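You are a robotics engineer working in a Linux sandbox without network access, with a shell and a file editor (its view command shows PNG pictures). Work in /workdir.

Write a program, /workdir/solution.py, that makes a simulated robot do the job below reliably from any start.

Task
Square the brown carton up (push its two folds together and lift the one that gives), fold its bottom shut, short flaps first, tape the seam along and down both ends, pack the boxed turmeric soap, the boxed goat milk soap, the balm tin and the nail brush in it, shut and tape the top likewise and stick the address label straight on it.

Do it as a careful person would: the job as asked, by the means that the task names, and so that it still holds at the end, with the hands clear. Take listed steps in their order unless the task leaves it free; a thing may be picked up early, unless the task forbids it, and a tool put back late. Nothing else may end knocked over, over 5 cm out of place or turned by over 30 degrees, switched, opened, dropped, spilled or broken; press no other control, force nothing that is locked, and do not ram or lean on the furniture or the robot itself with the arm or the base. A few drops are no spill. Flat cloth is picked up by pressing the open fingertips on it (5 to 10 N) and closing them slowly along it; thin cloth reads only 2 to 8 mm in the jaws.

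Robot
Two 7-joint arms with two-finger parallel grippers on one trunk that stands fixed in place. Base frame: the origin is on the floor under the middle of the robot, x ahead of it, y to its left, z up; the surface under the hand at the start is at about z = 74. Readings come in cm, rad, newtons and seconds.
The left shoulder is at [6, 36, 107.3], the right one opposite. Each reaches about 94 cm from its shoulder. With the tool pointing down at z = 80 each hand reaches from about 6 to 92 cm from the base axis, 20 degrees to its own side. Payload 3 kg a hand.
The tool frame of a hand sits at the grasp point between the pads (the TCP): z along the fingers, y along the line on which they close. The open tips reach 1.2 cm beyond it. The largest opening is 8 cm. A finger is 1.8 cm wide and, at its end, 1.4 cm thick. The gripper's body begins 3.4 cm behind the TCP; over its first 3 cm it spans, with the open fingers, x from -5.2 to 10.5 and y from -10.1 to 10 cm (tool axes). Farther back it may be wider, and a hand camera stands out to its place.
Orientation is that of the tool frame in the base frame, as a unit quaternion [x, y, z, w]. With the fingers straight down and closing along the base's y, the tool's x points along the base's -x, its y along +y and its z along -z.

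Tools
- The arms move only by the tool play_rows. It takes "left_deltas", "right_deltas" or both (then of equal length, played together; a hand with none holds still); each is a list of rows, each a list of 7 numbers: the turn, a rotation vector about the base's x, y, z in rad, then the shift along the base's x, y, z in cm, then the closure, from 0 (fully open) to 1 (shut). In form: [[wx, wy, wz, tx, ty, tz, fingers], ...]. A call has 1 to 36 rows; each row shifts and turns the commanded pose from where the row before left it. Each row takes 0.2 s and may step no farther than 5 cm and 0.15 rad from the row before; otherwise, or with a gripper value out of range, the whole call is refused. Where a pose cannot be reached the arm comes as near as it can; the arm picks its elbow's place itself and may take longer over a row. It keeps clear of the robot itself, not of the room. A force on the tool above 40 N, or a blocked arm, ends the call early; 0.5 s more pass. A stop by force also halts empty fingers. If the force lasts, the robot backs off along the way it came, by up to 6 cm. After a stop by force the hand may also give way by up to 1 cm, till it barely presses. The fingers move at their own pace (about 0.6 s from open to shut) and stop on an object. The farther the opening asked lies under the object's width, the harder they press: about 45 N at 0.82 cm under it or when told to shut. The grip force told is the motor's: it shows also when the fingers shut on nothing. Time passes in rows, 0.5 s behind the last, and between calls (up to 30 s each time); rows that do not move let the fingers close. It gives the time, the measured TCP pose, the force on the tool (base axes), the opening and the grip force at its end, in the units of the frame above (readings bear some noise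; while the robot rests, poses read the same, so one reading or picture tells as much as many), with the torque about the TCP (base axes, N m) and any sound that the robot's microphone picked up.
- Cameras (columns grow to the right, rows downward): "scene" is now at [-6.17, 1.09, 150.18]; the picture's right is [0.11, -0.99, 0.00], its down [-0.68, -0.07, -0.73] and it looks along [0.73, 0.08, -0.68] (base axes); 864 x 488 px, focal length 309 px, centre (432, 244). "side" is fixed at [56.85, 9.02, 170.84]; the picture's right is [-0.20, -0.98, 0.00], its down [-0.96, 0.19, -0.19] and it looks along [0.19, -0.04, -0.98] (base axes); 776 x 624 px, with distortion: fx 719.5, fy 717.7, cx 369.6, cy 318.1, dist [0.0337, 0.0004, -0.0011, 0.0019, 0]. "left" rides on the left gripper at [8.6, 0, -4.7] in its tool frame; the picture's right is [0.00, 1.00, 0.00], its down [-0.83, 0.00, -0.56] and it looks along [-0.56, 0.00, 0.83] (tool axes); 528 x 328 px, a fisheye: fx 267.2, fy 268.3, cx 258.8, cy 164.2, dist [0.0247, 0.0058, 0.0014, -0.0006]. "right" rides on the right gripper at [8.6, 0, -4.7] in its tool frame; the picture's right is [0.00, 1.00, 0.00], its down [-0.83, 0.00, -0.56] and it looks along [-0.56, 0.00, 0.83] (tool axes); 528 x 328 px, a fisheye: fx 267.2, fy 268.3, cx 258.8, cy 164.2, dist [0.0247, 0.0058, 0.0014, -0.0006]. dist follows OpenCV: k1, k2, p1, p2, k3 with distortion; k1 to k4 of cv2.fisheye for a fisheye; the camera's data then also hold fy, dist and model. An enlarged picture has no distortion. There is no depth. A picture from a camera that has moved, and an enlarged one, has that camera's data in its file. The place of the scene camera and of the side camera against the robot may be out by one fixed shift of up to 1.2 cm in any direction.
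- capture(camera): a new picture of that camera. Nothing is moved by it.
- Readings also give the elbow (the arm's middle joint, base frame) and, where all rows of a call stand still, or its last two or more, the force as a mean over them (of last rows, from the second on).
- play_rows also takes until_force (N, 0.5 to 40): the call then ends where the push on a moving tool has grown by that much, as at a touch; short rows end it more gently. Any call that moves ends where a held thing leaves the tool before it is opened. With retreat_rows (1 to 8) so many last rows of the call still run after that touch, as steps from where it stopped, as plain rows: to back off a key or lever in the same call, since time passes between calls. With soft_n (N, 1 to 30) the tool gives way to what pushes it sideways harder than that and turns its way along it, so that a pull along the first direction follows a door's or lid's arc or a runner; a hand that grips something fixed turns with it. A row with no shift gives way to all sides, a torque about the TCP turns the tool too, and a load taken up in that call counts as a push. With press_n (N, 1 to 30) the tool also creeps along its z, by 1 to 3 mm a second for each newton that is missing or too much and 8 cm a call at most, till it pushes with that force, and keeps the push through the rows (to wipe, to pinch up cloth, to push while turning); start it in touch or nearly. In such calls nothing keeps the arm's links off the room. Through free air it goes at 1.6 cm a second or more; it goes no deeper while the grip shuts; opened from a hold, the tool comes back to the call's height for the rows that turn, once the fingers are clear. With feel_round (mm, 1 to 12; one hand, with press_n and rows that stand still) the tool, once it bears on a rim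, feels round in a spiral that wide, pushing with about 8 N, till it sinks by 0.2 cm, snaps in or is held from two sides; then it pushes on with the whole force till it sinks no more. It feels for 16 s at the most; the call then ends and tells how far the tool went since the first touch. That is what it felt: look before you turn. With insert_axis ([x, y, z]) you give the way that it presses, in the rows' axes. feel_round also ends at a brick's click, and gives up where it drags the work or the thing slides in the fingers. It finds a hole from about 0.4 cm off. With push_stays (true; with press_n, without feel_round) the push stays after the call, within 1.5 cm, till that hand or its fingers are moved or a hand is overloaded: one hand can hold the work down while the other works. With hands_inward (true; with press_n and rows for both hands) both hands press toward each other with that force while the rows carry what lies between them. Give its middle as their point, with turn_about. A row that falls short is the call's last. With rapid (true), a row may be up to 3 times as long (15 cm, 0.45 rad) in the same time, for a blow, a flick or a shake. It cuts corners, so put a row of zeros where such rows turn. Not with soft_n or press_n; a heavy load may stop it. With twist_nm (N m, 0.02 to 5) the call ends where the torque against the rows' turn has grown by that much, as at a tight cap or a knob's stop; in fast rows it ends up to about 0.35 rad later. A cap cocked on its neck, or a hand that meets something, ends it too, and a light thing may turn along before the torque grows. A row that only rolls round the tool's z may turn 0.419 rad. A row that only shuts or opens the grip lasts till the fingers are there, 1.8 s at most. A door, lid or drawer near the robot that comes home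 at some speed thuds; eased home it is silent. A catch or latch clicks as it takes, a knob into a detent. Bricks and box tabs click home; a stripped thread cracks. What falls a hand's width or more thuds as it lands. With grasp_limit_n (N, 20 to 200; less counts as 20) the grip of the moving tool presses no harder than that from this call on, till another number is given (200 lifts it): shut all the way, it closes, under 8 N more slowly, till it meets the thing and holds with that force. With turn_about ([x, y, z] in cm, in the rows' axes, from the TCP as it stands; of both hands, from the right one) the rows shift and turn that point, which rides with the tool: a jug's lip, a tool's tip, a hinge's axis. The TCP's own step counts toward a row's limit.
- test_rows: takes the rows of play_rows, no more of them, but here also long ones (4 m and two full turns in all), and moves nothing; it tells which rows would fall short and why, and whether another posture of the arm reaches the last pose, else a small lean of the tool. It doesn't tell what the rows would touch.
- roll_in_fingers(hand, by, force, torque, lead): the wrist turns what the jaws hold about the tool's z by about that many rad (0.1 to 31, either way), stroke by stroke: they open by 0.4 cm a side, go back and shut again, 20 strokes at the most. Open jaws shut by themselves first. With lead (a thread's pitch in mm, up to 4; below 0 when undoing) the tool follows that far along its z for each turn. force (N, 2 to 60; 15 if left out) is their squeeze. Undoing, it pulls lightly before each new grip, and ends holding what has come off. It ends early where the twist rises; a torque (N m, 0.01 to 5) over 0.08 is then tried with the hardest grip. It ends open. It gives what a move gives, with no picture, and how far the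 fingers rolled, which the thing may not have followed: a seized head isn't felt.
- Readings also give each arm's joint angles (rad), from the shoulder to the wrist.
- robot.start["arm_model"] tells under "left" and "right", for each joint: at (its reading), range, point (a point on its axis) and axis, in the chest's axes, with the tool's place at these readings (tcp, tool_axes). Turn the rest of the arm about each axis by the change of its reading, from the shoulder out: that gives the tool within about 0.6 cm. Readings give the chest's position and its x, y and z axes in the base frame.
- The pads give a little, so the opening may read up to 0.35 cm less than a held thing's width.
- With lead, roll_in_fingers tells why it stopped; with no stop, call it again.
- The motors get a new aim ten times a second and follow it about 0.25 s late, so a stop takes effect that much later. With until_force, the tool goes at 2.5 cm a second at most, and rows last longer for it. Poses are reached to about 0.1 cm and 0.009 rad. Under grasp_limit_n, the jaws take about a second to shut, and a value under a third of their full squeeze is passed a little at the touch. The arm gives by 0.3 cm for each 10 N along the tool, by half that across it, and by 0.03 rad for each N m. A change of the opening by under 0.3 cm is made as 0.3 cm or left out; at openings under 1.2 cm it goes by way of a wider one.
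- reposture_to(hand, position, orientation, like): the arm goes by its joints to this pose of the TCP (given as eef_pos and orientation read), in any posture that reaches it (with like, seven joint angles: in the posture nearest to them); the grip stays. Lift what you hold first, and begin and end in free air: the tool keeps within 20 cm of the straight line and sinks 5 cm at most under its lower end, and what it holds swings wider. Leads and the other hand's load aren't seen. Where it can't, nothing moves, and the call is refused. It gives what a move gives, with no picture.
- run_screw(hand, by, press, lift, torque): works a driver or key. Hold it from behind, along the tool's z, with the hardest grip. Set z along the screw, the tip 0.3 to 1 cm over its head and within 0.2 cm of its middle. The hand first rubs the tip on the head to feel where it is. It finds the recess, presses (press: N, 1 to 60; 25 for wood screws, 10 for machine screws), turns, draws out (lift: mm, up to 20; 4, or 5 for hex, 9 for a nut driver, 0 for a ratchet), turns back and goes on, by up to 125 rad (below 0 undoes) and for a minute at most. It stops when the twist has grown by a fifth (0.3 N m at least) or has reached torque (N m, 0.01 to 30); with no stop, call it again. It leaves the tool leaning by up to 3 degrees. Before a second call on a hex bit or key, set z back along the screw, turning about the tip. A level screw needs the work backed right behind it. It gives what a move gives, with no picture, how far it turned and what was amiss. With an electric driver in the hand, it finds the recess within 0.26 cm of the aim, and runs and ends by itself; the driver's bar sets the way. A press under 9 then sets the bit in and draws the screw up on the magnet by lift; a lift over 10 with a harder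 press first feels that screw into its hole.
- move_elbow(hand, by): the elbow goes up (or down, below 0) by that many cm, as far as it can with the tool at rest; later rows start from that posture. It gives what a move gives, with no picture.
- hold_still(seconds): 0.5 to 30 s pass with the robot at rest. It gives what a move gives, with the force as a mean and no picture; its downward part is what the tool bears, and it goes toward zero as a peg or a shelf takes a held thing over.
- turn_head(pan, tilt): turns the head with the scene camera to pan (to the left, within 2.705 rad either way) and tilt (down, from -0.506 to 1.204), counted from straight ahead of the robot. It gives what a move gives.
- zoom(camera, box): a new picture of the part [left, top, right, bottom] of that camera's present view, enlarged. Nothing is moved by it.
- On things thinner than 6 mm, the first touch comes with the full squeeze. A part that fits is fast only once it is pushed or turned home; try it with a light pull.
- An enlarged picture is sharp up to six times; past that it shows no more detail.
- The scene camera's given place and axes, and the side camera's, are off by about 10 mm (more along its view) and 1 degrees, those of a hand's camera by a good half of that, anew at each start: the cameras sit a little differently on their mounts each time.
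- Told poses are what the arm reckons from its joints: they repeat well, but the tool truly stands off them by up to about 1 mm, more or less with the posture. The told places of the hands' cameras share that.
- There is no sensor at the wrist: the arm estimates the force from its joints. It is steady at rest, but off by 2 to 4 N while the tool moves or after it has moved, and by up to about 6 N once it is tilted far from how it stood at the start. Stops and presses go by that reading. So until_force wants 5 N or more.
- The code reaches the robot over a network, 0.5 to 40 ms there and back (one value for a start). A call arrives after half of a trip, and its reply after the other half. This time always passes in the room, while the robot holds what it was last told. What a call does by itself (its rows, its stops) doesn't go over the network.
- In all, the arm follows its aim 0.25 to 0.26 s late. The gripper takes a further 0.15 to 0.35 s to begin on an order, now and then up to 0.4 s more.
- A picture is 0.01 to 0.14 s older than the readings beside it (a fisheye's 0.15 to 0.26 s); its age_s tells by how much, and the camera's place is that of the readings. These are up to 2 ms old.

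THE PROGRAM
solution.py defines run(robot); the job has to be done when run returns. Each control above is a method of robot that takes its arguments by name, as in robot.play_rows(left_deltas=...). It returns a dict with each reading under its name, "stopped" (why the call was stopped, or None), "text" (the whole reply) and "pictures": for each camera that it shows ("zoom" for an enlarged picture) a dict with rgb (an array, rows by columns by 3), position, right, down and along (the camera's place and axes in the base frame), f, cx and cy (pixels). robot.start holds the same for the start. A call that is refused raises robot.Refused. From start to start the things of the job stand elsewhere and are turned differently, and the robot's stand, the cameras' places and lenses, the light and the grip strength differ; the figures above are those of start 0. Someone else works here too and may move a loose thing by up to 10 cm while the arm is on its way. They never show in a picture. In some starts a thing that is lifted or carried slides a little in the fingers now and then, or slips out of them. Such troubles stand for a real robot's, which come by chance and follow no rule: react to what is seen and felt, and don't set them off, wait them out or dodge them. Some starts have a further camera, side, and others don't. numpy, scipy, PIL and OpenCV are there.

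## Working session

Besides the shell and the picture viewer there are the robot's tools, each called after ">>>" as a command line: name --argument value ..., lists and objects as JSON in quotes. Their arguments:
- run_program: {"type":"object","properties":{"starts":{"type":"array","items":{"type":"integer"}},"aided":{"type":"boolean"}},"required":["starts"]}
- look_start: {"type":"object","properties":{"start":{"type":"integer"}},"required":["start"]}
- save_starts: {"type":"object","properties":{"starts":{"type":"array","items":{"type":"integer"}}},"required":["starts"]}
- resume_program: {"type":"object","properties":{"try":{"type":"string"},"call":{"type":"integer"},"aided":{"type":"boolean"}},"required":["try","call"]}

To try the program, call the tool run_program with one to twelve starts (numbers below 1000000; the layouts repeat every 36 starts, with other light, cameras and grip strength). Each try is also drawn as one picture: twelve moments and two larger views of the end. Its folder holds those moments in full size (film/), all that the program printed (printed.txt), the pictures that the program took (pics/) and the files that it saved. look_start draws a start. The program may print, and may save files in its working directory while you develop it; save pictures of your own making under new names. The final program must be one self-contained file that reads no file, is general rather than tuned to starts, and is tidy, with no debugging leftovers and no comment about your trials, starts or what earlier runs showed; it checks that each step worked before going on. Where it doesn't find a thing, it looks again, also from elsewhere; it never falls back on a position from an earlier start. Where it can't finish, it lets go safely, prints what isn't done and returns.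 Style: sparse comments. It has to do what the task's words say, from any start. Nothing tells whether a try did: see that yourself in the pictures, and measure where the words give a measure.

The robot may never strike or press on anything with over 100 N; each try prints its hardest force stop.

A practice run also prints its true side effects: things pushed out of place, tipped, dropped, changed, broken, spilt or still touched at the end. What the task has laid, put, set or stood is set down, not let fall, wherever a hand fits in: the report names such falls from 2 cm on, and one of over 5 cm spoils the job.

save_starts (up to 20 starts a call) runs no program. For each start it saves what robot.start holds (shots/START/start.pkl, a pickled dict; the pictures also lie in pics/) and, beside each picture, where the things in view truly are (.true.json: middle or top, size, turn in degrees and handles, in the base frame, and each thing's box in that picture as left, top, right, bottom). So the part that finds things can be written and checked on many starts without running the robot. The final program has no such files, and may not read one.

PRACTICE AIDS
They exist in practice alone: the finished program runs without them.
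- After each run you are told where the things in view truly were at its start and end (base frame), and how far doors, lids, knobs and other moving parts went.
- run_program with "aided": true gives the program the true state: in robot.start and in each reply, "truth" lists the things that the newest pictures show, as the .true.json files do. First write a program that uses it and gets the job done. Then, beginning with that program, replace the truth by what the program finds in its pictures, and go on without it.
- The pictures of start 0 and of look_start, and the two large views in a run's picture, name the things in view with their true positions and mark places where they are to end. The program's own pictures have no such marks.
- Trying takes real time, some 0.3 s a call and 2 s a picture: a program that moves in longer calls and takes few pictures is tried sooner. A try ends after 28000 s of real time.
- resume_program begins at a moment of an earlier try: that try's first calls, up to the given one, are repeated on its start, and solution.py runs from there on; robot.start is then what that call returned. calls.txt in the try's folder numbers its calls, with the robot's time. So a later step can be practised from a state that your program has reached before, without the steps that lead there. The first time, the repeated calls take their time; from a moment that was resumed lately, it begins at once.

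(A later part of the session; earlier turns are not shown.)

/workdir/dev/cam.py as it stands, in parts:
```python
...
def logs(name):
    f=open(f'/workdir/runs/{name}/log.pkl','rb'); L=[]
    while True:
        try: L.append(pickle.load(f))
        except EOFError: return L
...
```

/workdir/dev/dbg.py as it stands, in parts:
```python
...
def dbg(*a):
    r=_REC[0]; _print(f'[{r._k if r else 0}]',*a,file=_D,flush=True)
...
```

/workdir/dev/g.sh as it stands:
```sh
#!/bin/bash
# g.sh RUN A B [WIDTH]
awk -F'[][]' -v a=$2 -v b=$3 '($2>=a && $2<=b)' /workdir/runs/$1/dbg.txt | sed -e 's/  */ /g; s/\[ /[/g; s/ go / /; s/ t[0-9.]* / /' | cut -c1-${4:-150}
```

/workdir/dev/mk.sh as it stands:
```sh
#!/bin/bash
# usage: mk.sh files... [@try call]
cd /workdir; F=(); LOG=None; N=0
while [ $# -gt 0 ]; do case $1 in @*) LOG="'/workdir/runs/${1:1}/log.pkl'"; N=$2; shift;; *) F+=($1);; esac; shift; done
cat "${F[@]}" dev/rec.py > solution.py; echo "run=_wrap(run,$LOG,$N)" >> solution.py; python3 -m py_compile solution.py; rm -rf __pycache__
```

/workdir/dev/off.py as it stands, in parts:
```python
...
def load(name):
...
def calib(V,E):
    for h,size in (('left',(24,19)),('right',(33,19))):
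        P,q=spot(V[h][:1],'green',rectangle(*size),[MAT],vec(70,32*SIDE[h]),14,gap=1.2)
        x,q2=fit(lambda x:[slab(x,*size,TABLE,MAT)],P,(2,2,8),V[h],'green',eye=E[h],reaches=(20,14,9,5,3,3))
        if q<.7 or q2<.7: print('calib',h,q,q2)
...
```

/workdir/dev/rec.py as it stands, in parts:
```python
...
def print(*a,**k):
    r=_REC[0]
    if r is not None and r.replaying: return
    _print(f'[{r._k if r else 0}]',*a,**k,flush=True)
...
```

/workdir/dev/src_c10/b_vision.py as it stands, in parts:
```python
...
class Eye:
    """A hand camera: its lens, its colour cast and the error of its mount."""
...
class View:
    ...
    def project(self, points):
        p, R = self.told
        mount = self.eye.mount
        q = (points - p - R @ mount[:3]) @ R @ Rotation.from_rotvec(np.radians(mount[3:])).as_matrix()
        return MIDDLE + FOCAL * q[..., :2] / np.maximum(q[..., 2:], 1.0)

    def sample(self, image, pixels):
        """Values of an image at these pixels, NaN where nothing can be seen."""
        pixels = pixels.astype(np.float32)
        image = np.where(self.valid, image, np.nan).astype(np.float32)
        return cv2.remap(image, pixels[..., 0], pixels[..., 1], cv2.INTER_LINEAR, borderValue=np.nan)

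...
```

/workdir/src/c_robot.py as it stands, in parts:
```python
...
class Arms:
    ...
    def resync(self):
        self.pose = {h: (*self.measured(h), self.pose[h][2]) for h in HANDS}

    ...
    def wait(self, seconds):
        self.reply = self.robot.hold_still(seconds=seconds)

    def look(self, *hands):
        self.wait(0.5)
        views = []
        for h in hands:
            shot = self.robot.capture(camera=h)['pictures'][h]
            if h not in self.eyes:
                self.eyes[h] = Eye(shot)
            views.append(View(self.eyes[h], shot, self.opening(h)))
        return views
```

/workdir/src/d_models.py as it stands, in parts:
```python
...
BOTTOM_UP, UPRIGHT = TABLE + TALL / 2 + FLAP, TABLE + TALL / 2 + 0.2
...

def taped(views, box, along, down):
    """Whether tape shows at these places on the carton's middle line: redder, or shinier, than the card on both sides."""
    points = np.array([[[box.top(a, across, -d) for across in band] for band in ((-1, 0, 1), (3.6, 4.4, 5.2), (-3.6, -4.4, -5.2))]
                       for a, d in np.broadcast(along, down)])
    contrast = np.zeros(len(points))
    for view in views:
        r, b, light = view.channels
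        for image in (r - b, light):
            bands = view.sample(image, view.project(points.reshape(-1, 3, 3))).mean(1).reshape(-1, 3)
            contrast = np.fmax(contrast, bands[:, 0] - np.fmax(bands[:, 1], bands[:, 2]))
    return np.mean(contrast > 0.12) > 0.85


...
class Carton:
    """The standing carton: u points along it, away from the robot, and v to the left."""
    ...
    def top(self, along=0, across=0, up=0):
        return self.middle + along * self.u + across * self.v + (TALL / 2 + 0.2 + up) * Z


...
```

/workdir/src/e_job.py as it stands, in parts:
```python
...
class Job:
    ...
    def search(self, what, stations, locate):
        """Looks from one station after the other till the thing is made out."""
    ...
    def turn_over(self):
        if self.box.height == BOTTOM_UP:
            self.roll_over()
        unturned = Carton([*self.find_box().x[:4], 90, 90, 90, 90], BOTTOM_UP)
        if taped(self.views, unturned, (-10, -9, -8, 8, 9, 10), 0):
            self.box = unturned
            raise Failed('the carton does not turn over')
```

```bash
cd /workdir; grep -n "capture" runs/085_start56/calls.txt | sed -n '38,60p' | cut -c1-100; cat src/b_vision.py
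```

```text
222:222 350.2 s capture
223:223 350.3 s capture
228:228 356.4 s capture
229:229 356.5 s capture
254:254 403.4 s capture
255:255 403.4 s capture
276:276 436.4 s capture
277:277 436.4 s capture
289:289 454.9 s capture
290:290 454.9 s capture
302:302 472.2 s capture
303:303 472.3 s capture
315:315 489.2 s capture
316:316 489.2 s capture
328:328 505.5 s capture
329:329 505.5 s capture
# ---------------------------------------------------------------- vision

FOCAL, WIDE, HIGH = 267.0, 720, 400
MIDDLE = np.array([WIDE / 2, HIGH / 2])
CORNERS = np.array(list(itertools.product((0, 1), repeat=3)), float)


def ramp(x, low, high):
    return np.clip((x - low) / (high - low), 0, 1)


TONES = {
    'brown': lambda r, b, light: ramp(r - b, 0.15, 0.5) * ramp(r, -0.1, 0.1),
    'cream': lambda r, b, light: ramp(r - b, 0.0, 0.35) * ramp(r, -0.15, 0.0) * ramp(b + 2 * r, -0.4, -0.2),
    'green': lambda r, b, light: ramp(-r, 0.1, 0.4),
    'red': lambda r, b, light: ramp(r, 0.3, 0.65),
    'yellow': lambda r, b, light: ramp(-b - r, 0.2, 0.6) * ramp(r, -0.1, 0.0),
    'white': lambda r, b, light: light - 2 * np.maximum(np.abs(r) - 0.12, 0) - 2 * np.maximum(np.abs(b) - 0.15, 0),
}


class Eye:
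    """A hand camera: its lens, its colour cast and the error of its mount."""

    def __init__(self, shot):
        x, y = (np.mgrid[:HIGH, :WIDE][::-1] - MIDDLE[:, None, None]) / FOCAL
        r = np.maximum(np.hypot(x, y), 1e-9)
        t = np.arctan(r)
        scale = t * np.polyval([*shot['dist'][::-1], 1], t * t) / r
        self.u = (shot['cx'] + shot['f'] * x * scale).astype(np.float32)
        self.v = (shot['cy'] + shot['fy'] * y * scale).astype(np.float32)
        rows, columns = shot['rgb'].shape[:2]
        self.inside = (self.u > 1) & (self.u < columns - 2) & (self.v > 1) & (self.v < rows - 2)
        self.mount = np.zeros(6)
        self.cast = None


class View:
    """One picture of a hand camera, freed of distortion and colour cast."""

    def __init__(self, eye, shot, opening):
        self.eye = eye
        self.told = np.array(shot['position']), np.column_stack([shot[k] for k in ('right', 'down', 'along')])
        self.rgb = cv2.remap(shot['rgb'].astype(np.float32), eye.u, eye.v, cv2.INTER_LINEAR)
        logs = np.log(cv2.GaussianBlur(self.rgb, (0, 0), 0.8) + 8)
        chroma = logs[..., ::2] - logs[..., 1:2]
        self.valid = eye.inside & ~self.fingers(opening)
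        if eye.cast is None:
            eye.cast = np.median(chroma[self.valid & (np.abs(chroma).max(2) < 0.25)], axis=0)
        self.channels = (*np.moveaxis(chroma - eye.cast, 2, 0), logs[..., 1])
        self.tones = {}

    @staticmethod
    def fingers(opening):
        axes = np.column_stack([Y, np.cross(CAMERA_AXIS, Y), CAMERA_AXIS])
        mask = np.zeros((HIGH, WIDE), np.uint8)
        for s in (1, -1):
            finger = vec(-1.7, s * (opening / 2 - 0.6), -2) + CORNERS * vec(3.4, s * 3.2, 3.9)
            q = (finger - CAMERA) @ axes
            cv2.fillConvexPoly(mask, cv2.convexHull((MIDDLE + FOCAL * q[:, :2] / q[:, 2:]).astype(np.int32)), 1)
        return mask > 0

    def tone(self, name):
        if name not in self.tones:
            self.tones[name] = TONES[name](*self.channels).astype(np.float32)
        return self.tones[name]

    def project(self, points):
        p, R = self.told
        mount = self.eye.mount
        q = (points - p - R @ mount[:3]) @ R @ Rotation.from_rotvec(np.radians(mount[3:])).as_matrix()
        return MIDDLE + FOCAL * q[..., :2] / np.maximum(q[..., 2:], 1.0)

    def sample(self, image, pixels):
        """Values of an image at these pixels, NaN where nothing can be seen."""
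        pixels = pixels.astype(np.float32)
        image = np.where(self.valid, image, np.nan).astype(np.float32)
        return cv2.remap(image, pixels[..., 0], pixels[..., 1], cv2.INTER_LINEAR, borderValue=np.nan)

    def mask(self, solids):
        mask = np.zeros((HIGH, WIDE), np.uint8)
        for solid in solids:
            cv2.fillConvexPoly(mask, cv2.convexHull((16 * self.project(solid)).astype(np.int32)), 1, shift=4)
        return mask

    def outline(self, solids):
        """Points on the silhouette of convex solids: corner numbers, shares between them, pixels, normals."""
        parts, first = [], 0
        for solid in solids:
            q = self.project(solid)
            hull = cv2.convexHull(q.astype(np.float32), returnPoints=False)[:, 0]
            for i, j in zip(hull, np.roll(hull, -1)):
                step = q[j] - q[i]
                length = np.linalg.norm(step)
                if length < 2:
                    continue
                count = int(min(length, 600) / 5) + 1
                t = (np.arange(count) + 0.5) / count
                normal = vec(step[1], -step[0]) / length
                parts.append(np.column_stack([np.full(count, first + i), np.full(count, first + j), t,
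                                              q[i] + t[:, None] * step, np.tile(normal, (count, 1))]))
            first += len(solid)
        rows = np.vstack(parts or [np.zeros((1, 7))])
        beyond = rows[:, 3:5] + np.array([2.0, 4.0])[:, None, None] * rows[:, 5:7]
        rows = rows[(self.sample(self.mask(solids), beyond) < 0.3).all(0)]
        return rows[:, :2].astype(int), rows[:, 2:3], rows[:, 3:5], rows[:, 5:7]

    def edge_offsets(self, tone, pixels, normals, reach):
        """How far along each normal the tone ends, and how clearly."""
        steps = np.arange(-reach - 3, reach + 4)
        profile = self.sample(self.tone(tone), pixels[:, None] + steps[:, None] * normals[:, None])
        windows = np.lib.stride_tricks.sliding_window_view(profile, 7, axis=1)
        drop = np.nan_to_num(windows @ vec(0.25, 0.35, 0.4, 0, -0.4, -0.35, -0.25))
        best = np.argmax(drop * (1 - 0.4 * np.abs(steps[3:-3]) / reach), axis=1)
        offset = best - reach
        for _ in range(2):
            across = (pixels[:, None] + (offset[:, None] + np.arange(-3, 4))[..., None] * normals[:, None]).astype(np.float32)
            change = np.diff(cv2.remap(self.rgb, across[..., 0], across[..., 1], cv2.INTER_LINEAR), axis=1)
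            slope = np.maximum((change * change.sum(1, keepdims=True)).sum(2), 0) ** 2 + 1e-9
            offset = offset + slope @ (np.arange(6) - 2.5) / slope.sum(1)
        return offset, drop[np.arange(len(best)), best]


def block(origin, a, b, c):
    return origin + CORNERS @ np.array([a, b, c])


def slab(pose, length, width, low, high):
    a, b = heading(pose[2]) * length, heading(pose[2] + 90) * width
    return block(at_height(pose, low) - (a + b) / 2, a, b, (high - low) * Z)


def disc(centre, radius, low, high):
    return np.array([at_height(centre + radius * heading(a), z) for a in range(0, 360, 15) for z in (low, high)])


def fit(model, guess, spread, views, tone, reaches=(20, 12, 7, 4, 3), eye=None):
    """Moves the model's outline onto the edges of a tone. Gives its parameters and the share that matched.

    With an eye, that camera's mount is estimated as well."""
    count = len(guess)
    prior = np.r_[guess, np.zeros(6 if eye else 0)].astype(float)
    spread = np.r_[spread, [0.6] * (6 if eye else 0)]
    x = np.r_[guess, eye.mount if eye else []].astype(float)

    def corners(x):
        if eye:
            eye.mount = x[count:]
        return model(x[:count])

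    def misfit(x):
        points = np.vstack(corners(x))
        errors = []
        for view, ends, t, edge, normals in found:
            q = view.project(points)
            errors.append(((q[ends[:, 0]] * (1 - t) + q[ends[:, 1]] * t - edge) * normals).sum(1))
        return np.concatenate(errors)

    for reach in reaches:
        solids, found, clear = corners(x), [], []
        for view in views:
            ends, t, pixels, normals = view.outline(solids)
            if len(pixels):
                offset, drop = view.edge_offsets(tone, pixels, normals, reach)
                found.append((view, ends, t, pixels + offset[:, None] * normals, normals))
                clear.append(drop > 0.25)
        if not found:
            return x[:count], 0.0
        clear = np.concatenate(clear)
        for scale in (reach / 2, reach / 3, reach / 4):
            error = misfit(x)
            J = np.column_stack([(misfit(x + d) - error) / 0.01 for d in 0.01 * np.eye(len(x))])
            weight = clear / (1 + (error / scale) ** 2) / (4 * scale) ** 2
            x = x - np.linalg.solve(J.T @ (weight[:, None] * J) + np.diag(spread ** -2.0),
                                    J.T @ (weight * error) + (x - prior) / spread ** 2)
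    return x[:count], float(np.mean(clear & (np.abs(misfit(x)) < 2)))


def plan_view(views, tone, heights, middle, radius, cell):
    """The least of a tone that any view shows above each place at these heights; also gives the places."""
    steps = np.arange(-radius, radius, cell)
    places = np.stack(np.broadcast_arrays(middle[0] + steps[:, None], middle[1] + steps, 0.0), -1)
    layers = [view.sample(view.tone(tone), view.project(places + z * Z)) for view in views for z in heights]
    return np.fmin.reduce(layers), places


def rectangle(length, width):
    """Points round a rectangle, each with its outward normal."""
    shares = np.linspace(-0.38, 0.38, 5)
    return np.array([row for s in (1, -1) for t in shares
                     for row in ([s * length / 2, t * width, s, 0], [t * length, s * width / 2, 0, s])])


def circle(radius):
    return np.array([[radius * cos(a), radius * sin(a), cos(a), sin(a)] for a in range(0, 360, 18)])


def spot(views, tone, shape, heights, middle, radius, yaws=range(-90, 90, 4), gap=0.5):
    """Where a tone best fills a shape and ends at its rim: pose, and the share of the rim that agrees."""
    cell = gap / 2
    margin = int((np.linalg.norm(shape[:, :2], axis=1).max() + gap) / cell) + 2
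    plan, places = plan_view(views, tone, heights, middle, radius + margin * cell, cell)
    size = len(plan) - 2 * margin
    best = None, -1
    for yaw in yaws:
        turned = shape.reshape(-1, 2, 2) @ rot(Z, -yaw)[:2, :2]
        score = 0
        for point, normal in turned:
            inner, outer = (plan[i:i + size, j:j + size] for i, j in
                            (np.rint((point + s * gap * normal) / cell).astype(int) + margin for s in (-1, 1)))
            contrast = np.nan_to_num(inner - outer, nan=0.1)
            score = score + np.clip(contrast, -0.3, 0.3) / 0.3 + 0.02 * contrast
        i, j = np.unravel_index(np.argmax(score), score.shape)
        if score[i, j] / len(shape) > best[1]:
            best = vec(*places[i + margin, j + margin, :2], yaw), score[i, j] / len(shape)
    return best
```

```bash
cd /workdir; ls runs/085_start56/pics | grep png | tr '\n' ' '; python3 - <<'EOF'
import sys; sys.path.insert(0,'/workdir/dev')
import cam,cv2,numpy as np
ims=[]
for name,ids in (('085_start56',(254,255)),('085_start69',None)):
    L=cam.logs(name)
    if ids is None: ids=[i for i in range(248,258) if L[i][0]=='capture']
    row=[]
    for i in ids:
        p=L[i][2].get('pictures')
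        print(i,L[i][0],p and {k:list(v.keys()) for k,v in p.items()})
        for k,v in (p or {}).items():
            if 'rgb' in v: row.append(v['rgb'][:,:,::-1])
    if row: ims.append(np.hstack(row))
if ims: cv2.imwrite('dev/s.png',np.vstack(ims))
EOF
```

```text
000_left.png 000_right.png 000_scene.png 000_side.png 003_left.png 007_right.png 013_left.png 014_right.png 018_left.png 019_right.png 025_left.png 026_right.png 030_left.png 031_right.png 036_left.png 037_right.png 046_left.png 047_right.png 052_left.png 053_right.png 056_left.png 057_right.png 066_left.png 067_right.png 087_left.png 088_right.png 108_left.png 125_left.png 126_right.png 135_left.png 136_right.png 145_left.png 146_right.png 158_left.png 159_right.png 173_left.png 174_right.png 177_right.png 181_right.png 189_left.png 193_left.png 257_left.png 258_right.png 263_left.png 264_right.png 291_left.png 292_right.png 315_left.png 316_right.png 328_left.png 329_right.png 342_left.png 343_right.png 356_left.png 357_right.png 369_left.png 370_right.png 254 capture {'left': ['position', 'right', 'down', 'along', 'f', 'cx', 'cy', 'fy', 'dist', 'model', 'age_s', 'rgb']}
255 capture {'right': ['position', 'right', 'down', 'along', 'f', 'cx', 'cy', 'fy', 'dist', 'model', 'age_s', 'rgb']}
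253 capture {'left': ['position', 'right', 'down', 'along', 'f', 'cx', 'cy', 'fy', 'dist', 'model', 'age_s', 'rgb']}
254 capture {'right': ['position', 'right', 'down', 'along', 'f', 'cx', 'cy', 'fy', 'dist', 'model', 'age_s', 'rgb']}
```

View /workdir/dev/s.png

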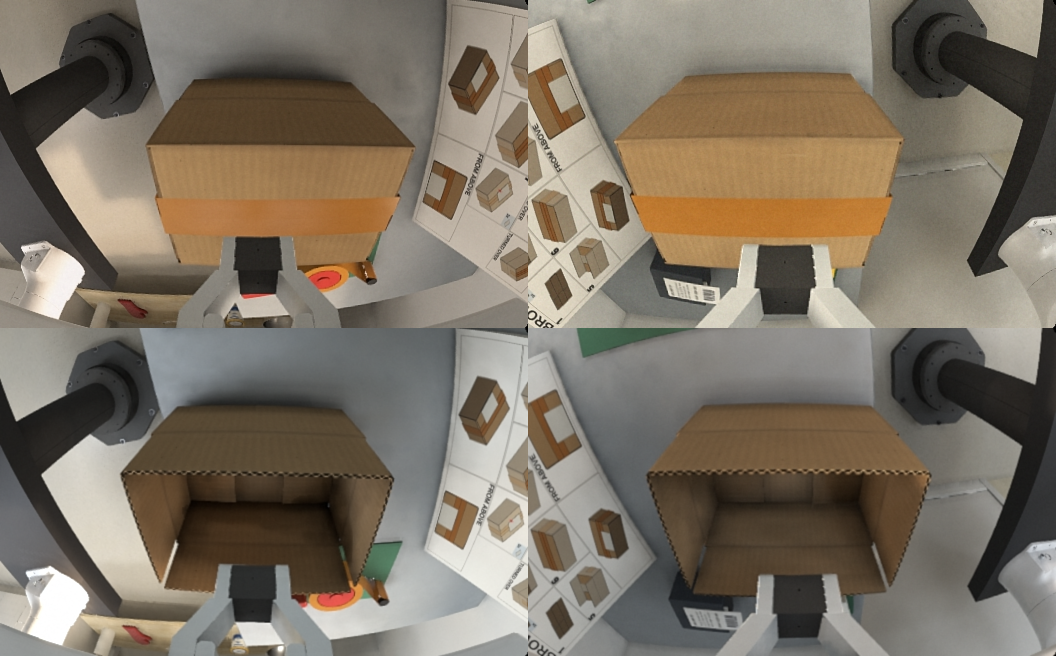

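```bash
cd /workdir; cat dev/b.sh; ls dev/*.py | tr '\n' ' '; grep -n "TAPED" -B6 -A8 dev/dbg*.py | head -80
```

```text
#!/bin/bash
cd /workdir; dev/mk.sh src/*.py dev/dbg.py "$@"
dev/cam.py dev/cmd2.py dev/cmdpose.py dev/com.py dev/dbg.py dev/drift.py dev/e.py dev/e2.py dev/e3.py dev/e4.py dev/e5.py dev/e_i.py dev/e_sq.py dev/elb.py dev/ends.py dev/i.py dev/k2.py dev/kin.py dev/lean.py dev/lib0.py dev/moved.py dev/off.py dev/p1.py dev/rec.py dev/rip.py dev/sag.py dev/sag2.py dev/sheet.py dev/st.py dev/stop.py dev/summ.py dev/t.py dev/t2.py dev/t3.py dev/tr.py dev/unf.py 53-            x,q=f(views,p,R); t=_T.get(key)
54-            dbg('SEE',name[7:],x,'%.2f'%q,*(['| TRUE',R.T@(np.array(t.get('handles',[t['centre']])[0])-p),R.T@(np.array(t['centre'])-p),t.get('yaw'),t.get('tilt')] if t else [])); return x,q
55-        globals()[name]=g
56-    mk('locate_held_gun','red tape gun'); mk('locate_held_label','address label')
57-    tp=taped
58-    def tp2(views,box,along,down):
59:        r=tp(views,box,along,down); dbg('TAPED',np.mean(along),r); return r
60-    globals()['taped']=tp2
61-    at,lg=Job.attempt,Job.let_go
62-    def at2(self,step):
63-        at(self,step); dbg('DONE',step.__name__,self.arms.reply['t'])
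64-    def lg2(self):
65-        import traceback; e=_sys.exc_info(); dbg('MISHAP',e[1],[f'{f.name}:{f.lineno}' for f in traceback.extract_tb(e[2])][1:4],self.arms.reply.get('stopped')); lg(self)
66-    Job.attempt,Job.let_go=at2,lg2
67-_more()
```

```bash
cd /workdir; cat dev/off.py; cat dev/lib0.py | head -40; cat dev/dbg.py | head -52
```

```text
import sys,glob,time; sys.path.insert(0,'/workdir/dev')
import cam
for f in sorted(glob.glob('/workdir/src/[a-d]_*.py')): exec(compile(open(f).read(),f,'exec'))
np.set_printoptions(precision=2, suppress=True, linewidth=170)
def load(name):
    L=cam.logs(name); eyes={}; V={'left':[],'right':[]}; T={t['name']:t for t in L[0].get('truth',[])}
    last=L[0]
    for i,(nm,kw,r) in enumerate(L[1:],1):
        if isinstance(r,dict) and 'left_width' in r: last=r
        if nm=='capture' and kw['camera'] in V:
            h=kw['camera']; s=r['pictures'][h]
            if h not in eyes: eyes[h]=Eye(s)
            v=View(eyes[h],s,last[h+'_width']); v.n=i; v.h=h; v.reply=last; v.truth={t['name']:t for t in r.get('truth',[])}
            V[h].append(v)
            for k,t in v.truth.items(): T.setdefault(k,t)
    return V,eyes,T
def draw(v,solids=None,tone=None):
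    im=v.rgb[:,:,::-1].astype(np.uint8).copy() if tone is None else cv2.cvtColor((v.tone(tone)*255).astype(np.uint8),cv2.COLOR_GRAY2BGR)
    im[~v.valid]=im[~v.valid]//2+np.array([90,0,0],np.uint8)
    if solids is not None:
        e,t,p,n=v.outline(solids)
        for q in p: cv2.circle(im,(int(round(q[0])),int(round(q[1]))),1,(255,0,255),-1)
    cv2.putText(im,f'{v.n}{v.h[0]}',(3,16),0,.6,(0,255,255),2)
    return im
def show(ims,cols=3,w=520,out='/workdir/dev/s.png'):
    ims=[cv2.resize(i,(w,int(i.shape[0]*w/i.shape[1])),interpolation=cv2.INTER_AREA) for i in ims]
    H=max(i.shape[0] for i in ims); S=np.zeros(((len(ims)+cols-1)//cols*H,cols*w,3),np.uint8)
    for k,i in enumerate(ims): S[k//cols*H:k//cols*H+i.shape[0],k%cols*w:k%cols*w+w]=i
    cv2.imwrite(out,S)
SURVEY=sorted(x.split('/')[-1] for x in glob.glob('/workdir/runs/061_*'))
def calib(V,E):
    for h,size in (('left',(24,19)),('right',(33,19))):
        P,q=spot(V[h][:1],'green',rectangle(*size),[MAT],vec(70,32*SIDE[h]),14,gap=1.2)
        x,q2=fit(lambda x:[slab(x,*size,TABLE,MAT)],P,(2,2,8),V[h],'green',eye=E[h],reaches=(20,14,9,5,3,3))
        if q<.7 or q2<.7: print('calib',h,q,q2)
def ortho(v,o,yaw,rx,ry,k=25):
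    a=np.arange(rx[0]*k,rx[1]*k)/k; b=np.arange(ry[1]*k,ry[0]*k,-1)/k
    P=o+a[None,:,None]*heading(yaw)+b[:,None,None]*heading(yaw+90)
    uv=v.project(P).astype(np.float32); im=cv2.remap(v.rgb[:,:,::-1].astype(np.uint8),uv[...,0],uv[...,1],cv2.INTER_CUBIC)
    st=2 if k>=12 else 5
    for i in range(int(np.ceil(rx[0]/st))*st,int(rx[1])+1,st):
        x=int((i-rx[0])*k); cv2.line(im,(x,0),(x,8),(255,255,0),1); cv2.putText(im,str(i),(x-6,20),0,.38,(0,255,255),1)
    for i in range(int(np.ceil(ry[0]/st))*st,int(ry[1])+1,st):
        y=int((ry[1]-i)*k); cv2.line(im,(0,y),(8,y),(255,255,0),1); cv2.putText(im,str(i),(10,y+4),0,.38,(0,255,255),1)
    return im
import numpy as np, os, sys, pickle
from scipy.spatial.transform import Rotation as Rot, Slerp
np.set_printoptions(precision=2, suppress=True, linewidth=160)
A=lambda *a: np.array(a,float)
def unit(v):
    v=np.asarray(v,float); return v/np.linalg.norm(v)
def rot(axis,deg): return Rot.from_rotvec(unit(axis)*np.radians(deg)).as_matrix()
X,Y,Z=np.eye(3)
DOWN=np.diag([-1.,1,-1])
def frame(z,y=None,x=None):
    z=unit(z)
    if y is not None:
        y=unit(np.asarray(y)-z*(z@y)); return np.column_stack([np.cross(y,z),y,z])
    x=unit(np.asarray(x)-z*(z@x)); return np.column_stack([x,np.cross(z,x),z])
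SIDES=('left','right')
class Bot:
    def __init__(s,robot):
        s.r=robot; s.last=robot.start; s.p={}; s.R={}; s.g={}
        for h in SIDES:
            s.sync(h); s.g[h]=0.0 if s.last[h+'_width']>7.9 else (1.0 if s.last[h+'_gripper_force']>5 else 1-s.last[h+'_width']/8)
    def sync(s,h):
        s.p[h]=np.array(s.last[h+'_eef_pos']); s.R[h]=Rot.from_quat(s.last[h+'_orientation']).as_matrix()
    def pos(s,h): return np.array(s.last[h+'_eef_pos'])
    def force(s,h): return np.array(s.last[h+'_force'])
    def seg(s,p0,R0,p1,R1,v,w):
        rv=Rot.from_matrix(R1@R0.T).as_rotvec()
        return max(1,int(np.ceil(max(np.linalg.norm(p1-p0)/v,np.linalg.norm(rv)/w))))
    def go(s,left=None,right=None,v=3.0,w=0.12,**kw):
        """each hand: list of (p,R,g) waypoints or a single one"""
        W={h:([x] if isinstance(x,tuple) else x) for h,x in (('left',left),('right',right)) if x is not None}
        n=max(len(x) for x in W.values())
        cur={h:(s.p[h],s.R[h],s.g[h]) for h in W}
        P={h:[] for h in W}
        for i in range(n):
            nx={}
            for h in W:
                t=W[h][min(i,len(W[h])-1)]; t=tuple(t)+(None,)*(3-len(t))
                nx[h]=tuple(cur[h][k] if t[k] is None else t[k] for k in range(3))
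            m=max(s.seg(cur[h][0],cur[h][1],np.asarray(nx[h][0],float),nx[h][1],v,w) for h in W)
            for h in W:
import sys as _sys
np.set_printoptions(precision=2, suppress=True, linewidth=220)
_D=open('dbg.txt','w'); _T={}
def dbg(*a):
    r=_REC[0]; _print(f'[{r._k if r else 0}]',*a,file=_D,flush=True)
def _where():
    f=_sys._getframe(2); o=[]
    while f and len(o)<1:
        if 'self' in f.f_locals and isinstance(f.f_locals['self'],Job) and f.f_code.co_name not in ('search','search_with','<lambda>'): o.append(f'{f.f_code.co_name}:{f.f_lineno}')
        f=f.f_back
    return ' '.join(o)
def _carton():
    T={k[13:]:t for k,t in _T.items() if 'carton' in k}; s=''
    P={k:np.array(T[k]['centre']) for k in ('','back wall','left wall','right wall') if k in T}
    for a,b in (('left wall','right wall'),('','back wall')):
        if a in P and b in P: s+=f'mid {(P[a]+P[b])/2} '; break
    if '' in T: s+=f"front {T['']['centre']} yaw {T['']['yaw']} tilt {T[''].get('tilt')} "
    elif 'inside' in T: s+=f"in {T['inside']['top']} yaw {T['inside']['yaw']} "
    w=[T[k]['now'] if k!='back wall' else 180-T[k]['now'] for k in ('left wall','right wall','back wall') if k in T]
    return s+(f'th {w[0]:.1f} ' if w else '')+' '.join(f"{k[0] if k[:2]!='ba' else 'k'}{k.split()[1][0].upper()}{t['now']:.0f}" for k,t in sorted(T.items()) if 'flap' in k)
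def _true(key):
    if key=='carton': return _carton()
    return ' '.join(f"{t.get('centre')} yaw {t.get('yaw')} tilt {t.get('tilt')} {t.get('handles','')}" for k,t in _T.items() if key in k)
def _hook():
    look,play=Arms.look,Arms.play
    def look2(self,*h):
        n=len(_SEEN); v=look(self,*h); _T.clear()
        for r in _SEEN[n:]: _T.update({t['name']:t for t in r})
        return v
    def play2(self,steps,options):
        try: return play(self,steps,options)
        finally: note(self,steps)
    def note(self,steps):
        r=self.reply
        ex=[l for l in r['text'].split('\n') if not l.startswith(('t:','left_','right_','chest','head','left joints allow','right joints allow','stops so'))]
        dbg('  go',_where(),f"t{r['t']}",*[f"{h[0]} {np.array(r[h+'_eef_pos'])} F{np.round(r[h+'_force']).astype(int)} w{r[h+'_width']}"+(f" e{r['left_elbow'][1]:.0f}" if h=='left' else f" M{np.round(r['right_ft_torque'],1)}" if any(k in _where() for k in ('lay_','meet','roll','_gun','tape_wall')) else '') for h in HANDS if h in steps[0]],*(['>>']+ex if ex else []))
    Arms.look,Arms.play=look2,play2
    for name,key in (('locate_lying','carton'),('locate_standing','carton'),('locate_gun','tape gun'),('locate_label','address'),('locate_good',None)):
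        def mk(f,name,key):
            def g(*a,**k):
                x,q=f(*a,**k); dbg('SEE',_where(),name[7:],x,'%.2f'%q,'| TRUE',_true(key or a[0])); return x,q
            return g
        globals()[name]=mk(globals()[name],name,key)
_fit=fit
def fit(*a,**k):
    x,q=_fit(*a,**k)
    if isinstance(_sys._getframe(1).f_locals.get('self'),Job): dbg('FIT',(lambda:_where())(),x,'%.2f'%q)
    return x,q
def _more():
    def mk(name,key):
        f=globals()[name]
        def g(views,p,R):
```

```bash
cd /workdir; cat > dev/turned.py <<'EOF'
import sys,re; sys.path.insert(0,'/workdir/dev')
from off import *
def contrast(views, box, along, down):
    points = np.array([[[box.top(a, across, -d) for across in band] for band in ((-1, 0, 1), (3.6, 4.4, 5.2), (-3.6, -4.4, -5.2))] for a, d in np.broadcast(along, down)])
    out=[]
    for view in views:
        r, b, light = view.channels
        for image in (r - b, light):
            bands = view.sample(image, view.project(points.reshape(-1, 3, 3))).mean(1).reshape(-1, 3)
            out.append(bands[:, 0] - np.fmax(bands[:, 1], bands[:, 2]))
    return np.array(out)
def one(name):
    txt=open(f'/workdir/runs/{name}/dbg.txt').read()
    m=re.search(r'\[(\d+)\] SEE \S+ standing \[([^\]]*)\][^\n]*\n\[\d+\] TAPED 0.0 \w+\n\[\d+\] DONE turn_over',txt)
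    if not m: return
    n=int(m[1]); x=[float(t) for t in m[2].split()]
    V,E,T=load(name); calib({h:V[h][:7] for h in V},E)
    vs=[v for h in V for v in V[h] if n-1<=v.n<=n]
    c=contrast(vs,Carton([*x[:4],90,90,90,90],BOTTOM_UP),np.arange(-10,11,2),0)
    return name,c
if __name__=='__main__':
    from multiprocessing import Pool
    names=sorted(d.split('/')[-1] for a in sys.argv[1:] for d in glob.glob(f'/workdir/runs/{a}*'))
    for r in Pool(6).map(one,names):
        if r: print(r[0],np.fmax.reduce(r[1]), np.fmax.reduce(r[1][::2]))
EOF
python3 dev/turned.py 085 2>&1 | tail -14
```

```text
Still running in the background as job /tmp/bash_jobs.1000/42bfaccc9432 (pid 14863).
```

```bash
nproc; uptime; ps aux --sort=-%cpu | head -8 | cut -c1-150; free -g
```

```text
2
 16:15:25 up 18:49,  0 users,  load average: 0.05, 0.53, 0.61
USER       PID %CPU %MEM    VSZ   RSS TTY      STAT START   TIME COMMAND
root         1  0.3  0.3  67804 14604 ?        S<Ll  2026   3:56 /process_api --firecracker-init --addr 0.0.0.0:2024 --max-ws-buffer-size 32768 --bloc
               total        used        free      shared  buff/cache   available
Mem:               3           1           2           0           0           2
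Swap:              0           0           0
```

```bash
cd /workdir; kill -- -$(cat /tmp/bash_jobs.1000/42bfaccc9432/pid); sleep 1; python3 - <<'EOF'
import re
s=open('dev/off.py').read()
s=s.replace("def load(name):","def load(name,want=None):").replace("            if h not in eyes: eyes[h]=Eye(s)\n","            if h not in eyes: eyes[h]=Eye(s)\n            if want and not want(i): continue\n")
open('dev/off.py','w').write(s)
s=open('dev/turned.py').read()
s=s.replace("load(name); calib({h:V[h][:7] for h in V},E)","load(name,lambda i:i<40 or n-1<=i<=n); calib({h:V[h][:7] for h in V},E)").replace("Pool(6).map(one,names)","map(one,names)")
open('dev/turned.py','w').write(s)
EOF
timeout 500 python3 dev/turned.py 085 2>&1 | tail -14
```

```text
085_start121 [ 0.03 -0.02   nan   nan   nan  0.26  0.33  0.41  0.4  -0.02  0.16] [-0.   -0.13   nan   nan   nan  0.   -0.01 -0.    0.02 -0.16 -0.02]
085_start122 [0.02 0.05 0.1   nan  nan  nan  nan  nan  nan 0.07 0.12] [-0.   -0.16 -0.07   nan   nan   nan   nan   nan   nan -0.17 -0.01]
085_start123 [ 0.02  0.13  0.1    nan   nan   nan   nan   nan   nan -0.    0.13] [ 0.02 -0.16  0.1    nan   nan   nan   nan   nan   nan -0.12 -0.01]
085_start124 [ 0.02  0.17   nan   nan  0.3   0.23  0.36  0.48  0.19 -0.04  0.11] [ 0.02 -0.22   nan   nan  0.01  0.01 -0.02  0.01 -0.03 -0.08  0.01]
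085_start125 [0.05 0.19  nan  nan  nan  nan  nan  nan  nan 0.05 0.18] [ 0.01 -0.21   nan   nan   nan   nan   nan   nan   nan -0.02 -0.  ]
085_start126 [ 0.02  0.1    nan   nan   nan   nan   nan   nan   nan -0.14  0.06] [ 0.   -0.13   nan   nan   nan   nan   nan   nan   nan -0.18  0.01]
085_start127 [ 0.04 -0.14   nan   nan   nan   nan   nan   nan   nan -0.02  0.13] [-0.   -0.14   nan   nan   nan   nan   nan   nan   nan -0.15 -0.01]
085_start128 [ 0.02 -0.02   nan   nan   nan   nan   nan   nan   nan -0.05  0.14] [ 0.02 -0.15   nan   nan   nan   nan   nan   nan   nan -0.12  0.01]
calib left 0.6974269 0.8474970896391153
085_start129 [ 0.04  0.17   nan   nan   nan   nan   nan   nan   nan -0.04  0.11] [ 0.   -0.16   nan   nan   nan   nan   nan   nan   nan -0.17 -0.01]
085_start52 [ 0.03 -0.13   nan   nan   nan   nan   nan   nan   nan -0.1   0.07] [-0.   -0.13   nan   nan   nan   nan   nan   nan   nan -0.1   0.  ]
085_start56 [0.57  nan  nan  nan  nan  nan  nan  nan 0.65 0.62 0.6 ] [0.57  nan  nan  nan  nan  nan  nan  nan 0.65 0.62 0.6 ]
085_start69 [-0.    0.18   nan   nan   nan   nan   nan   nan   nan -0.04  0.12] [-0.   -0.18   nan   nan   nan   nan   nan   nan   nan -0.04 -0.01]
```

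```bash
cd /workdir; cp -r src dev/src_c11; python3 - <<'EOF'
def sub(f,a,b):
    s=open(f).read(); assert s.count(a)==1,(f,a); open(f,'w').write(s.replace(a,b))
sub('src/c_robot.py','''    def look(self, *hands):
        self.wait(0.5)
''','''    def look(self, *hands):
        """Pictures from these hands. Both hands are free then, so their commanded poses are rid of drift."""
        self.wait(0.5)
        self.resync()
''')
sub('src/d_models.py','''def taped(views, box, along, down):
    """Whether tape shows at these places on the carton's middle line: redder, or shinier, than the card on both sides."""
''','''def tape_contrast(views, box, along, down):
    """By how much these places on the carton's middle line are redder, and shinier, than the card on both sides."""
''')
sub('src/d_models.py','''    contrast = np.zeros(len(points))
    for view in views:
        r, b, light = view.channels
        for image in (r - b, light):
            bands = view.sample(image, view.project(points.reshape(-1, 3, 3))).mean(1).reshape(-1, 3)
            contrast = np.fmax(contrast, bands[:, 0] - np.fmax(bands[:, 1], bands[:, 2]))
    return np.mean(contrast > 0.12) > 0.85
''','''    contrast = np.zeros((2, len(points)))
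    for view in views:
        r, b, light = view.channels
        for i, image in enumerate((r - b, light)):
            bands = view.sample(image, view.project(points.reshape(-1, 3, 3))).mean(1).reshape(-1, 3)
            contrast[i] = np.fmax(contrast[i], bands[:, 0] - np.fmax(bands[:, 1], bands[:, 2]))
    return contrast


def taped(*places):
    return np.mean(tape_contrast(*places).max(0) > 0.12) > 0.85
''')
sub('src/e_job.py','''        if taped(self.views, unturned, (-10, -9, -8, 8, 9, 10), 0):
''','''        redder, _ = tape_contrast(self.views, unturned, np.arange(-10, 11), 0)
        if np.sum(redder > 0.25) > 2:
''')
EOF
cat > dev/turned.py <<'EOF'
import sys,re; sys.path.insert(0,'/workdir/dev')
from off import *
def one(name):
    txt=open(f'/workdir/runs/{name}/dbg.txt').read()
    m=re.search(r'\[(\d+)\] SEE \S+ standing \[([^\]]*)\][^\n]*\n(\[\d+\] TAPED 0.0 \w+\n)?\[\d+\] DONE turn_over',txt)
    m2=re.search(r'\[(\d+)\] SEE \S+ standing \[([^\]]*)\][^\n]*\n(\[\d+\] TAPED [^\n]*\n)+\[\d+\] DONE tape',txt)
    if not m or not m2: return
    n,n2=int(m[1]),int(m2[1])
    V,E,T=load(name,lambda i:i<40 or n-1<=i<=n or n2-1<=i<=n2); calib({h:V[h][:7] for h in V},E)
    o=[]
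    for mm,k in ((m,n),(m2,n2)):
        x=[float(t) for t in mm[2].split()]
        vs=[v for h in V for v in V[h] if k-1<=v.n<=k]
        c=tape_contrast(vs,Carton([*x[:4],90,90,90,90],BOTTOM_UP),np.arange(-10,11),0)[0]
        o.append(np.sort(c)[::-1][:4])
    return name,*o
names=sorted(d.split('/')[-1] for a in sys.argv[1:] for d in glob.glob(f'/workdir/runs/{a}*'))
for r in map(one,names):
    if r: print(*r,flush=True)
EOF
timeout 560 python3 dev/turned.py 085 08[0-2] 2>&1 | tail -44
```

```text
082_start63 [0.15 0.01 0.01 0.  ] [0.61 0.6  0.6  0.6 ]
085_start121 [0.33 0.07 0.02 0.01] [0.63 0.63 0.63 0.63]
085_start122 [0.11 0.07 0.   0.  ] [0.6 0.6 0.6 0.6]
085_start123 [0.11 0.1  0.06 0.02] [0.57 0.57 0.56 0.56]
085_start124 [0.14 0.04 0.02 0.02] [0.62 0.61 0.6  0.6 ]
085_start125 [0.16 0.03 0.01 0.01] [0.56 0.56 0.56 0.56]
085_start126 [0.06 0.05 0.01 0.01] [0.69 0.68 0.68 0.68]
085_start127 [0.06 0.   0.   0.  ] [0.73 0.73 0.73 0.73]
085_start128 [0.05 0.04 0.02 0.01] [0.63 0.63 0.61 0.61]
calib left 0.6974269 0.8452655889145496
085_start129 [0.18 0.05 0.01 0.  ] [0.67 0.66 0.66 0.66]
085_start52 [0.19 0.02 0.01 0.  ] [0.7  0.7  0.7  0.69]
085_start56 [0.65 0.62 0.62 0.62] [0.66 0.66 0.66 0.65]
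085_start69 [0.12 0.01 0.   0.  ] [0.59 0.59 0.58 0.58]
```

```bash
cd /workdir; dev/g.sh 085_start125 288 372 210 | grep -v "search_with\|find_good:.* l \[" | cut -c1-210 | head -80
```

```text
[290] SEE find_box:724 standing [65.61 -4.48 -17.71 89.23 -3.68 -1.48 -55.15 -53.19] 0.79 | TRUE mid [65.65 -4.5 79. ] front [67.9, 2.9, 79.0] yaw -18.0 tilt 90 th 89.3 kB90 kT-54 fB90 fT-55 lT-1 rT-4
[290] DONE spread_flaps 470.7
[291] pack:1287 l [60.19 23.54 103.67] F[1 0 1] w7.98 e34 r [60.54 -20.39 104.18] F[1 -1 -1] w7.98
[292] pack:1287 l [54.63 35.88 104.03] F[0 0 0] w7.98 e35 r [59.1 -24.92 104.85] F[1 2 -2] w7.98
[294] find_label:1306 l [67.51 30.81 102.6 ] F[-1 0 0] w7.98 e36
[295] find_label:1306 l [78.42 26.46 101.4 ] F[0 1 0] w7.98 e32 >> left hand out of reach, approached as far as the arm can: row 5 (row 5: the arm is stretched; short by 2.2 cm and 0.017 rad)
[297] SEE find_label:1306 label [86.14 23.98 -0.01 81.53] 1.02 | TRUE [86.1, 24.0, 81.5] yaw -90.0 tilt 0 
[300] SEE locate:1225 good [63.19 24.31 87.93 74.5 ] 1.02 | TRUE [63.2, 24.2, 75.8] yaw -92.0 tilt 0 
[300] SEE locate:1225 good [64.16 36.34 92.7 74.45] 1.03 | TRUE [64.2, 36.2, 75.8] yaw -87.0 tilt 0 
[300] SEE locate:1225 good [73.13 22.98 0. 74.58] 1.04 | TRUE [73.2, 22.9, 75.8] yaw -95.0 tilt 0 
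[300] SEE locate:1225 good [74.5 34.85 80.8 74.44] 1.01 | TRUE [74.5, 34.9, 75.9] yaw -101.0 tilt 0 
[301] take_good:1253 l [67.68 28.59 94.28] F[1 0 0] w7.98 e36
[302] take_good:1253 l [66.11 27.07 93.13] F[0 0 -1] w7.98 e35
[303] take_good:1253 l [64.21 25.26 91.81] F[0 0 0] w7.98 e34
[304] take_good:1253 l [63.18 24.33 84.22] F[1 2 -1] w7.98 e33
[306] FIT take_good:1254 [63.21 24.21 87.86 74.51] 1.00
[307] lift:1061 l [63.26 24.37 77.88] F[1 0 0] w7.98 e32 >> stopped in row 7 (left hand): the force on the tool changed by as much as was asked; the commanded pose now lies on the row's line, as far along as th
[308] take_good:1258 l [63.17 24.44 93.95] F[0 0 -1] w7.98 e33
[314] SEE locate:1225 good [66.13 23.53 99.93 74.46] 1.02 | TRUE [66.2, 23.5, 75.8] yaw -80.0 tilt 0 
[314] SEE locate:1225 good [64.15 36.32 92.64 74.45] 1.03 | TRUE [64.2, 36.2, 75.8] yaw -87.0 tilt 0 
[314] SEE locate:1225 good [73.1 22.96 0. 74.59] 1.04 | TRUE [73.2, 22.9, 75.8] yaw -95.0 tilt 0 
[314] SEE locate:1225 good [74.49 34.84 77.75 74.43] 1.02 | TRUE [74.5, 34.9, 75.9] yaw -101.0 tilt 0 
[315] take_good:1253 l [68.34 28.25 94.33] F[1 0 0] w7.98 e35
[316] take_good:1253 l [67.48 26.46 93.31] F[1 -1 0] w7.98 e34
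[317] take_good:1253 l [66.44 24.38 92.15] F[1 1 -2] w7.98 e32
[318] take_good:1253 l [66.01 23.55 84.77] F[0 2 -1] w7.98 e32
[320] FIT take_good:1254 [66.12 23.5 100.02 74.49] 0.97
[321] lift:1061 l [66.03 23.58 77.68] F[2 -1 2] w7.98 e31
[322] lift:1063 l [65.9 23.39 78.31] F[-5 -1 15] w1.14 e31
[323] lift:1072 l [65.9 23.37 78.41] F[2 1 0] w7.77 e31
[324] take_good:1258 l [66.02 23.64 94.02] F[1 0 -1] w7.77 e32
[329] SEE locate:1225 good [68.97 23.88 102.34 74.4 ] 1.02 | TRUE [68.9, 23.9, 75.8] yaw -78.0 tilt 0 
[329] SEE locate:1225 good [64.21 36.33 93.07 74.45] 1.03 | TRUE [64.3, 36.2, 75.8] yaw -87.0 tilt 0 
[329] SEE locate:1225 good [74.67 23.3 54. 74.57] 1.04 | TRUE [74.7, 23.3, 75.8] yaw -90.0 tilt 0 
[329] SEE locate:1225 good [74.6 34.97 81. 74.39] 1.02 | TRUE [74.6, 34.9, 75.9] yaw -100.0 tilt 0 
[330] take_good:1253 l [69.19 28.32 94.19] F[2 0 0] w7.77 e35
[331] take_good:1253 l [69.09 26.11 92.88] F[0 1 -1] w7.77 e33
[332] take_good:1253 l [68.94 23.99 91.58] F[1 1 0] w7.77 e31
[333] take_good:1253 l [68.89 23.9 84.56] F[1 0 0] w7.77 e31
[335] FIT take_good:1254 [68.93 23.89 102.26 74.45] 0.96
[336] lift:1061 l [68.98 24. 77.59] F[0 0 1] w7.77 e30
[337] lift:1063 l [68.97 23.99 77.58] F[0 0 1] w5.8 e30
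[338] lift:1066 l [68.94 23.93 81.53] F[1 0 -1] w5.8 e31
[339] stow:1264 l [68.91 23.97 95.41] F[0 1 -1] w5.8 e32
[340] stow:1265 l [67.69 14.97 95.36] F[1 0 -1] w5.8 e30
[341] stow:1265 l [66.37 4.82 95.42] F[0 -1 -1] w5.8 e28
[342] stow:1265 l [64.88 -6.74 95.42] F[0 0 0] w5.8 e25
[345] SEE stow:1266 standing [65.54 -4.39 -17.48 89.68 -4.21 -1.24 -54.45 -54.79] 0.85 | TRUE mid [65.65 -4.5 79. ] front [67.9, 2.9, 79.0] yaw -18.0 tilt 90 th 89.3 kB90 kT-54 fB90 fT-55 lT-1 rT-4
[346] stow:1272 l [64.9 -6.69 88.98] F[-1 0 1] w5.8 e25
[347] stow:1273 l [64.89 -6.69 76.78] F[0 -1 3] w5.59 e23
[348] stow:1278 l [64.68 -7.79 76.86] F[-1 0 -1] w5.59 e23 >> the left wrist leant on something, up to 16 N
[349] stow:1279 l [64.69 -7.83 76.87] F[-1 0 0] w7.8 e23 >> the left wrist leant on something, up to 16 N
[350] stow:1281 l [64.84 -6.56 97.86] F[0 0 -1] w7.8 e26 >> the left wrist leant on something, up to 14 N
[354] SEE locate:1225 good [64.2 36.31 93.1 74.46] 1.03 | TRUE [64.3, 36.2, 75.8] yaw -87.0 tilt 0 
[354] SEE locate:1225 good [75.22 23.35 6. 74.59] 1.04 | TRUE [75.3, 23.3, 75.8] yaw -88.0 tilt 0 
[354] SEE locate:1225 good [74.59 34.97 81.01 74.38] 1.02 | TRUE [74.6, 34.9, 75.9] yaw -100.0 tilt 0 
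[355] take_good:1253 l [67.23 32.83 93.09] F[0 0 1] w7.8 e38
[356] take_good:1253 l [65.47 34.9 91.52] F[0 -1 0] w7.8 e38
[357] take_good:1253 l [64.17 36.45 88.06] F[0 0 2] w7.8 e38
[358] take_good:1253 l [64.16 36.42 83.3 ] F[2 1 0] w7.8 e39
[360] FIT take_good:1254 [64.15 36.29 93.14 74.52] 1.00
[361] lift:1061 l [64.24 36.37 76.33] F[-1 0 0] w7.8 e39
[362] lift:1063 l [64.25 36.37 76.33] F[0 0 0] w5.59 e39
[363] lift:1066 l [64.23 36.36 80.33] F[0 1 -2] w5.59 e39
[364] stow:1264 l [64.16 36.4 90.29] F[0 0 -2] w5.59 e38
[365] stow:1264 l [64.17 36.44 95.33] F[-2 2 0] w5.59 e38
[366] stow:1265 l [64.37 24.97 95.33] F[0 1 -2] w5.59 e35
[367] stow:1265 l [64.52 10.6 95.39] F[0 -1 0] w5.59 e32
[368] stow:1265 l [64.74 -6.59 95.35] F[-1 1 -2] w5.59 e26
[371] SEE stow:1266 standing [65.39 -4.94 -17.62 89.59 -4.15 -1.56 -54.29 -55.3 ] 0.86 | TRUE mid [65.45 -5.1 79. ] front [67.7, 2.2, 79.0] yaw -18.0 tilt 90 th 89.3 kB90 kT-54 fB90 fT-55 lT-2 rT-4
[372] stow:1272 l [64.66 -7.16 88.92] F[1 -1 0] w5.59 e24
```

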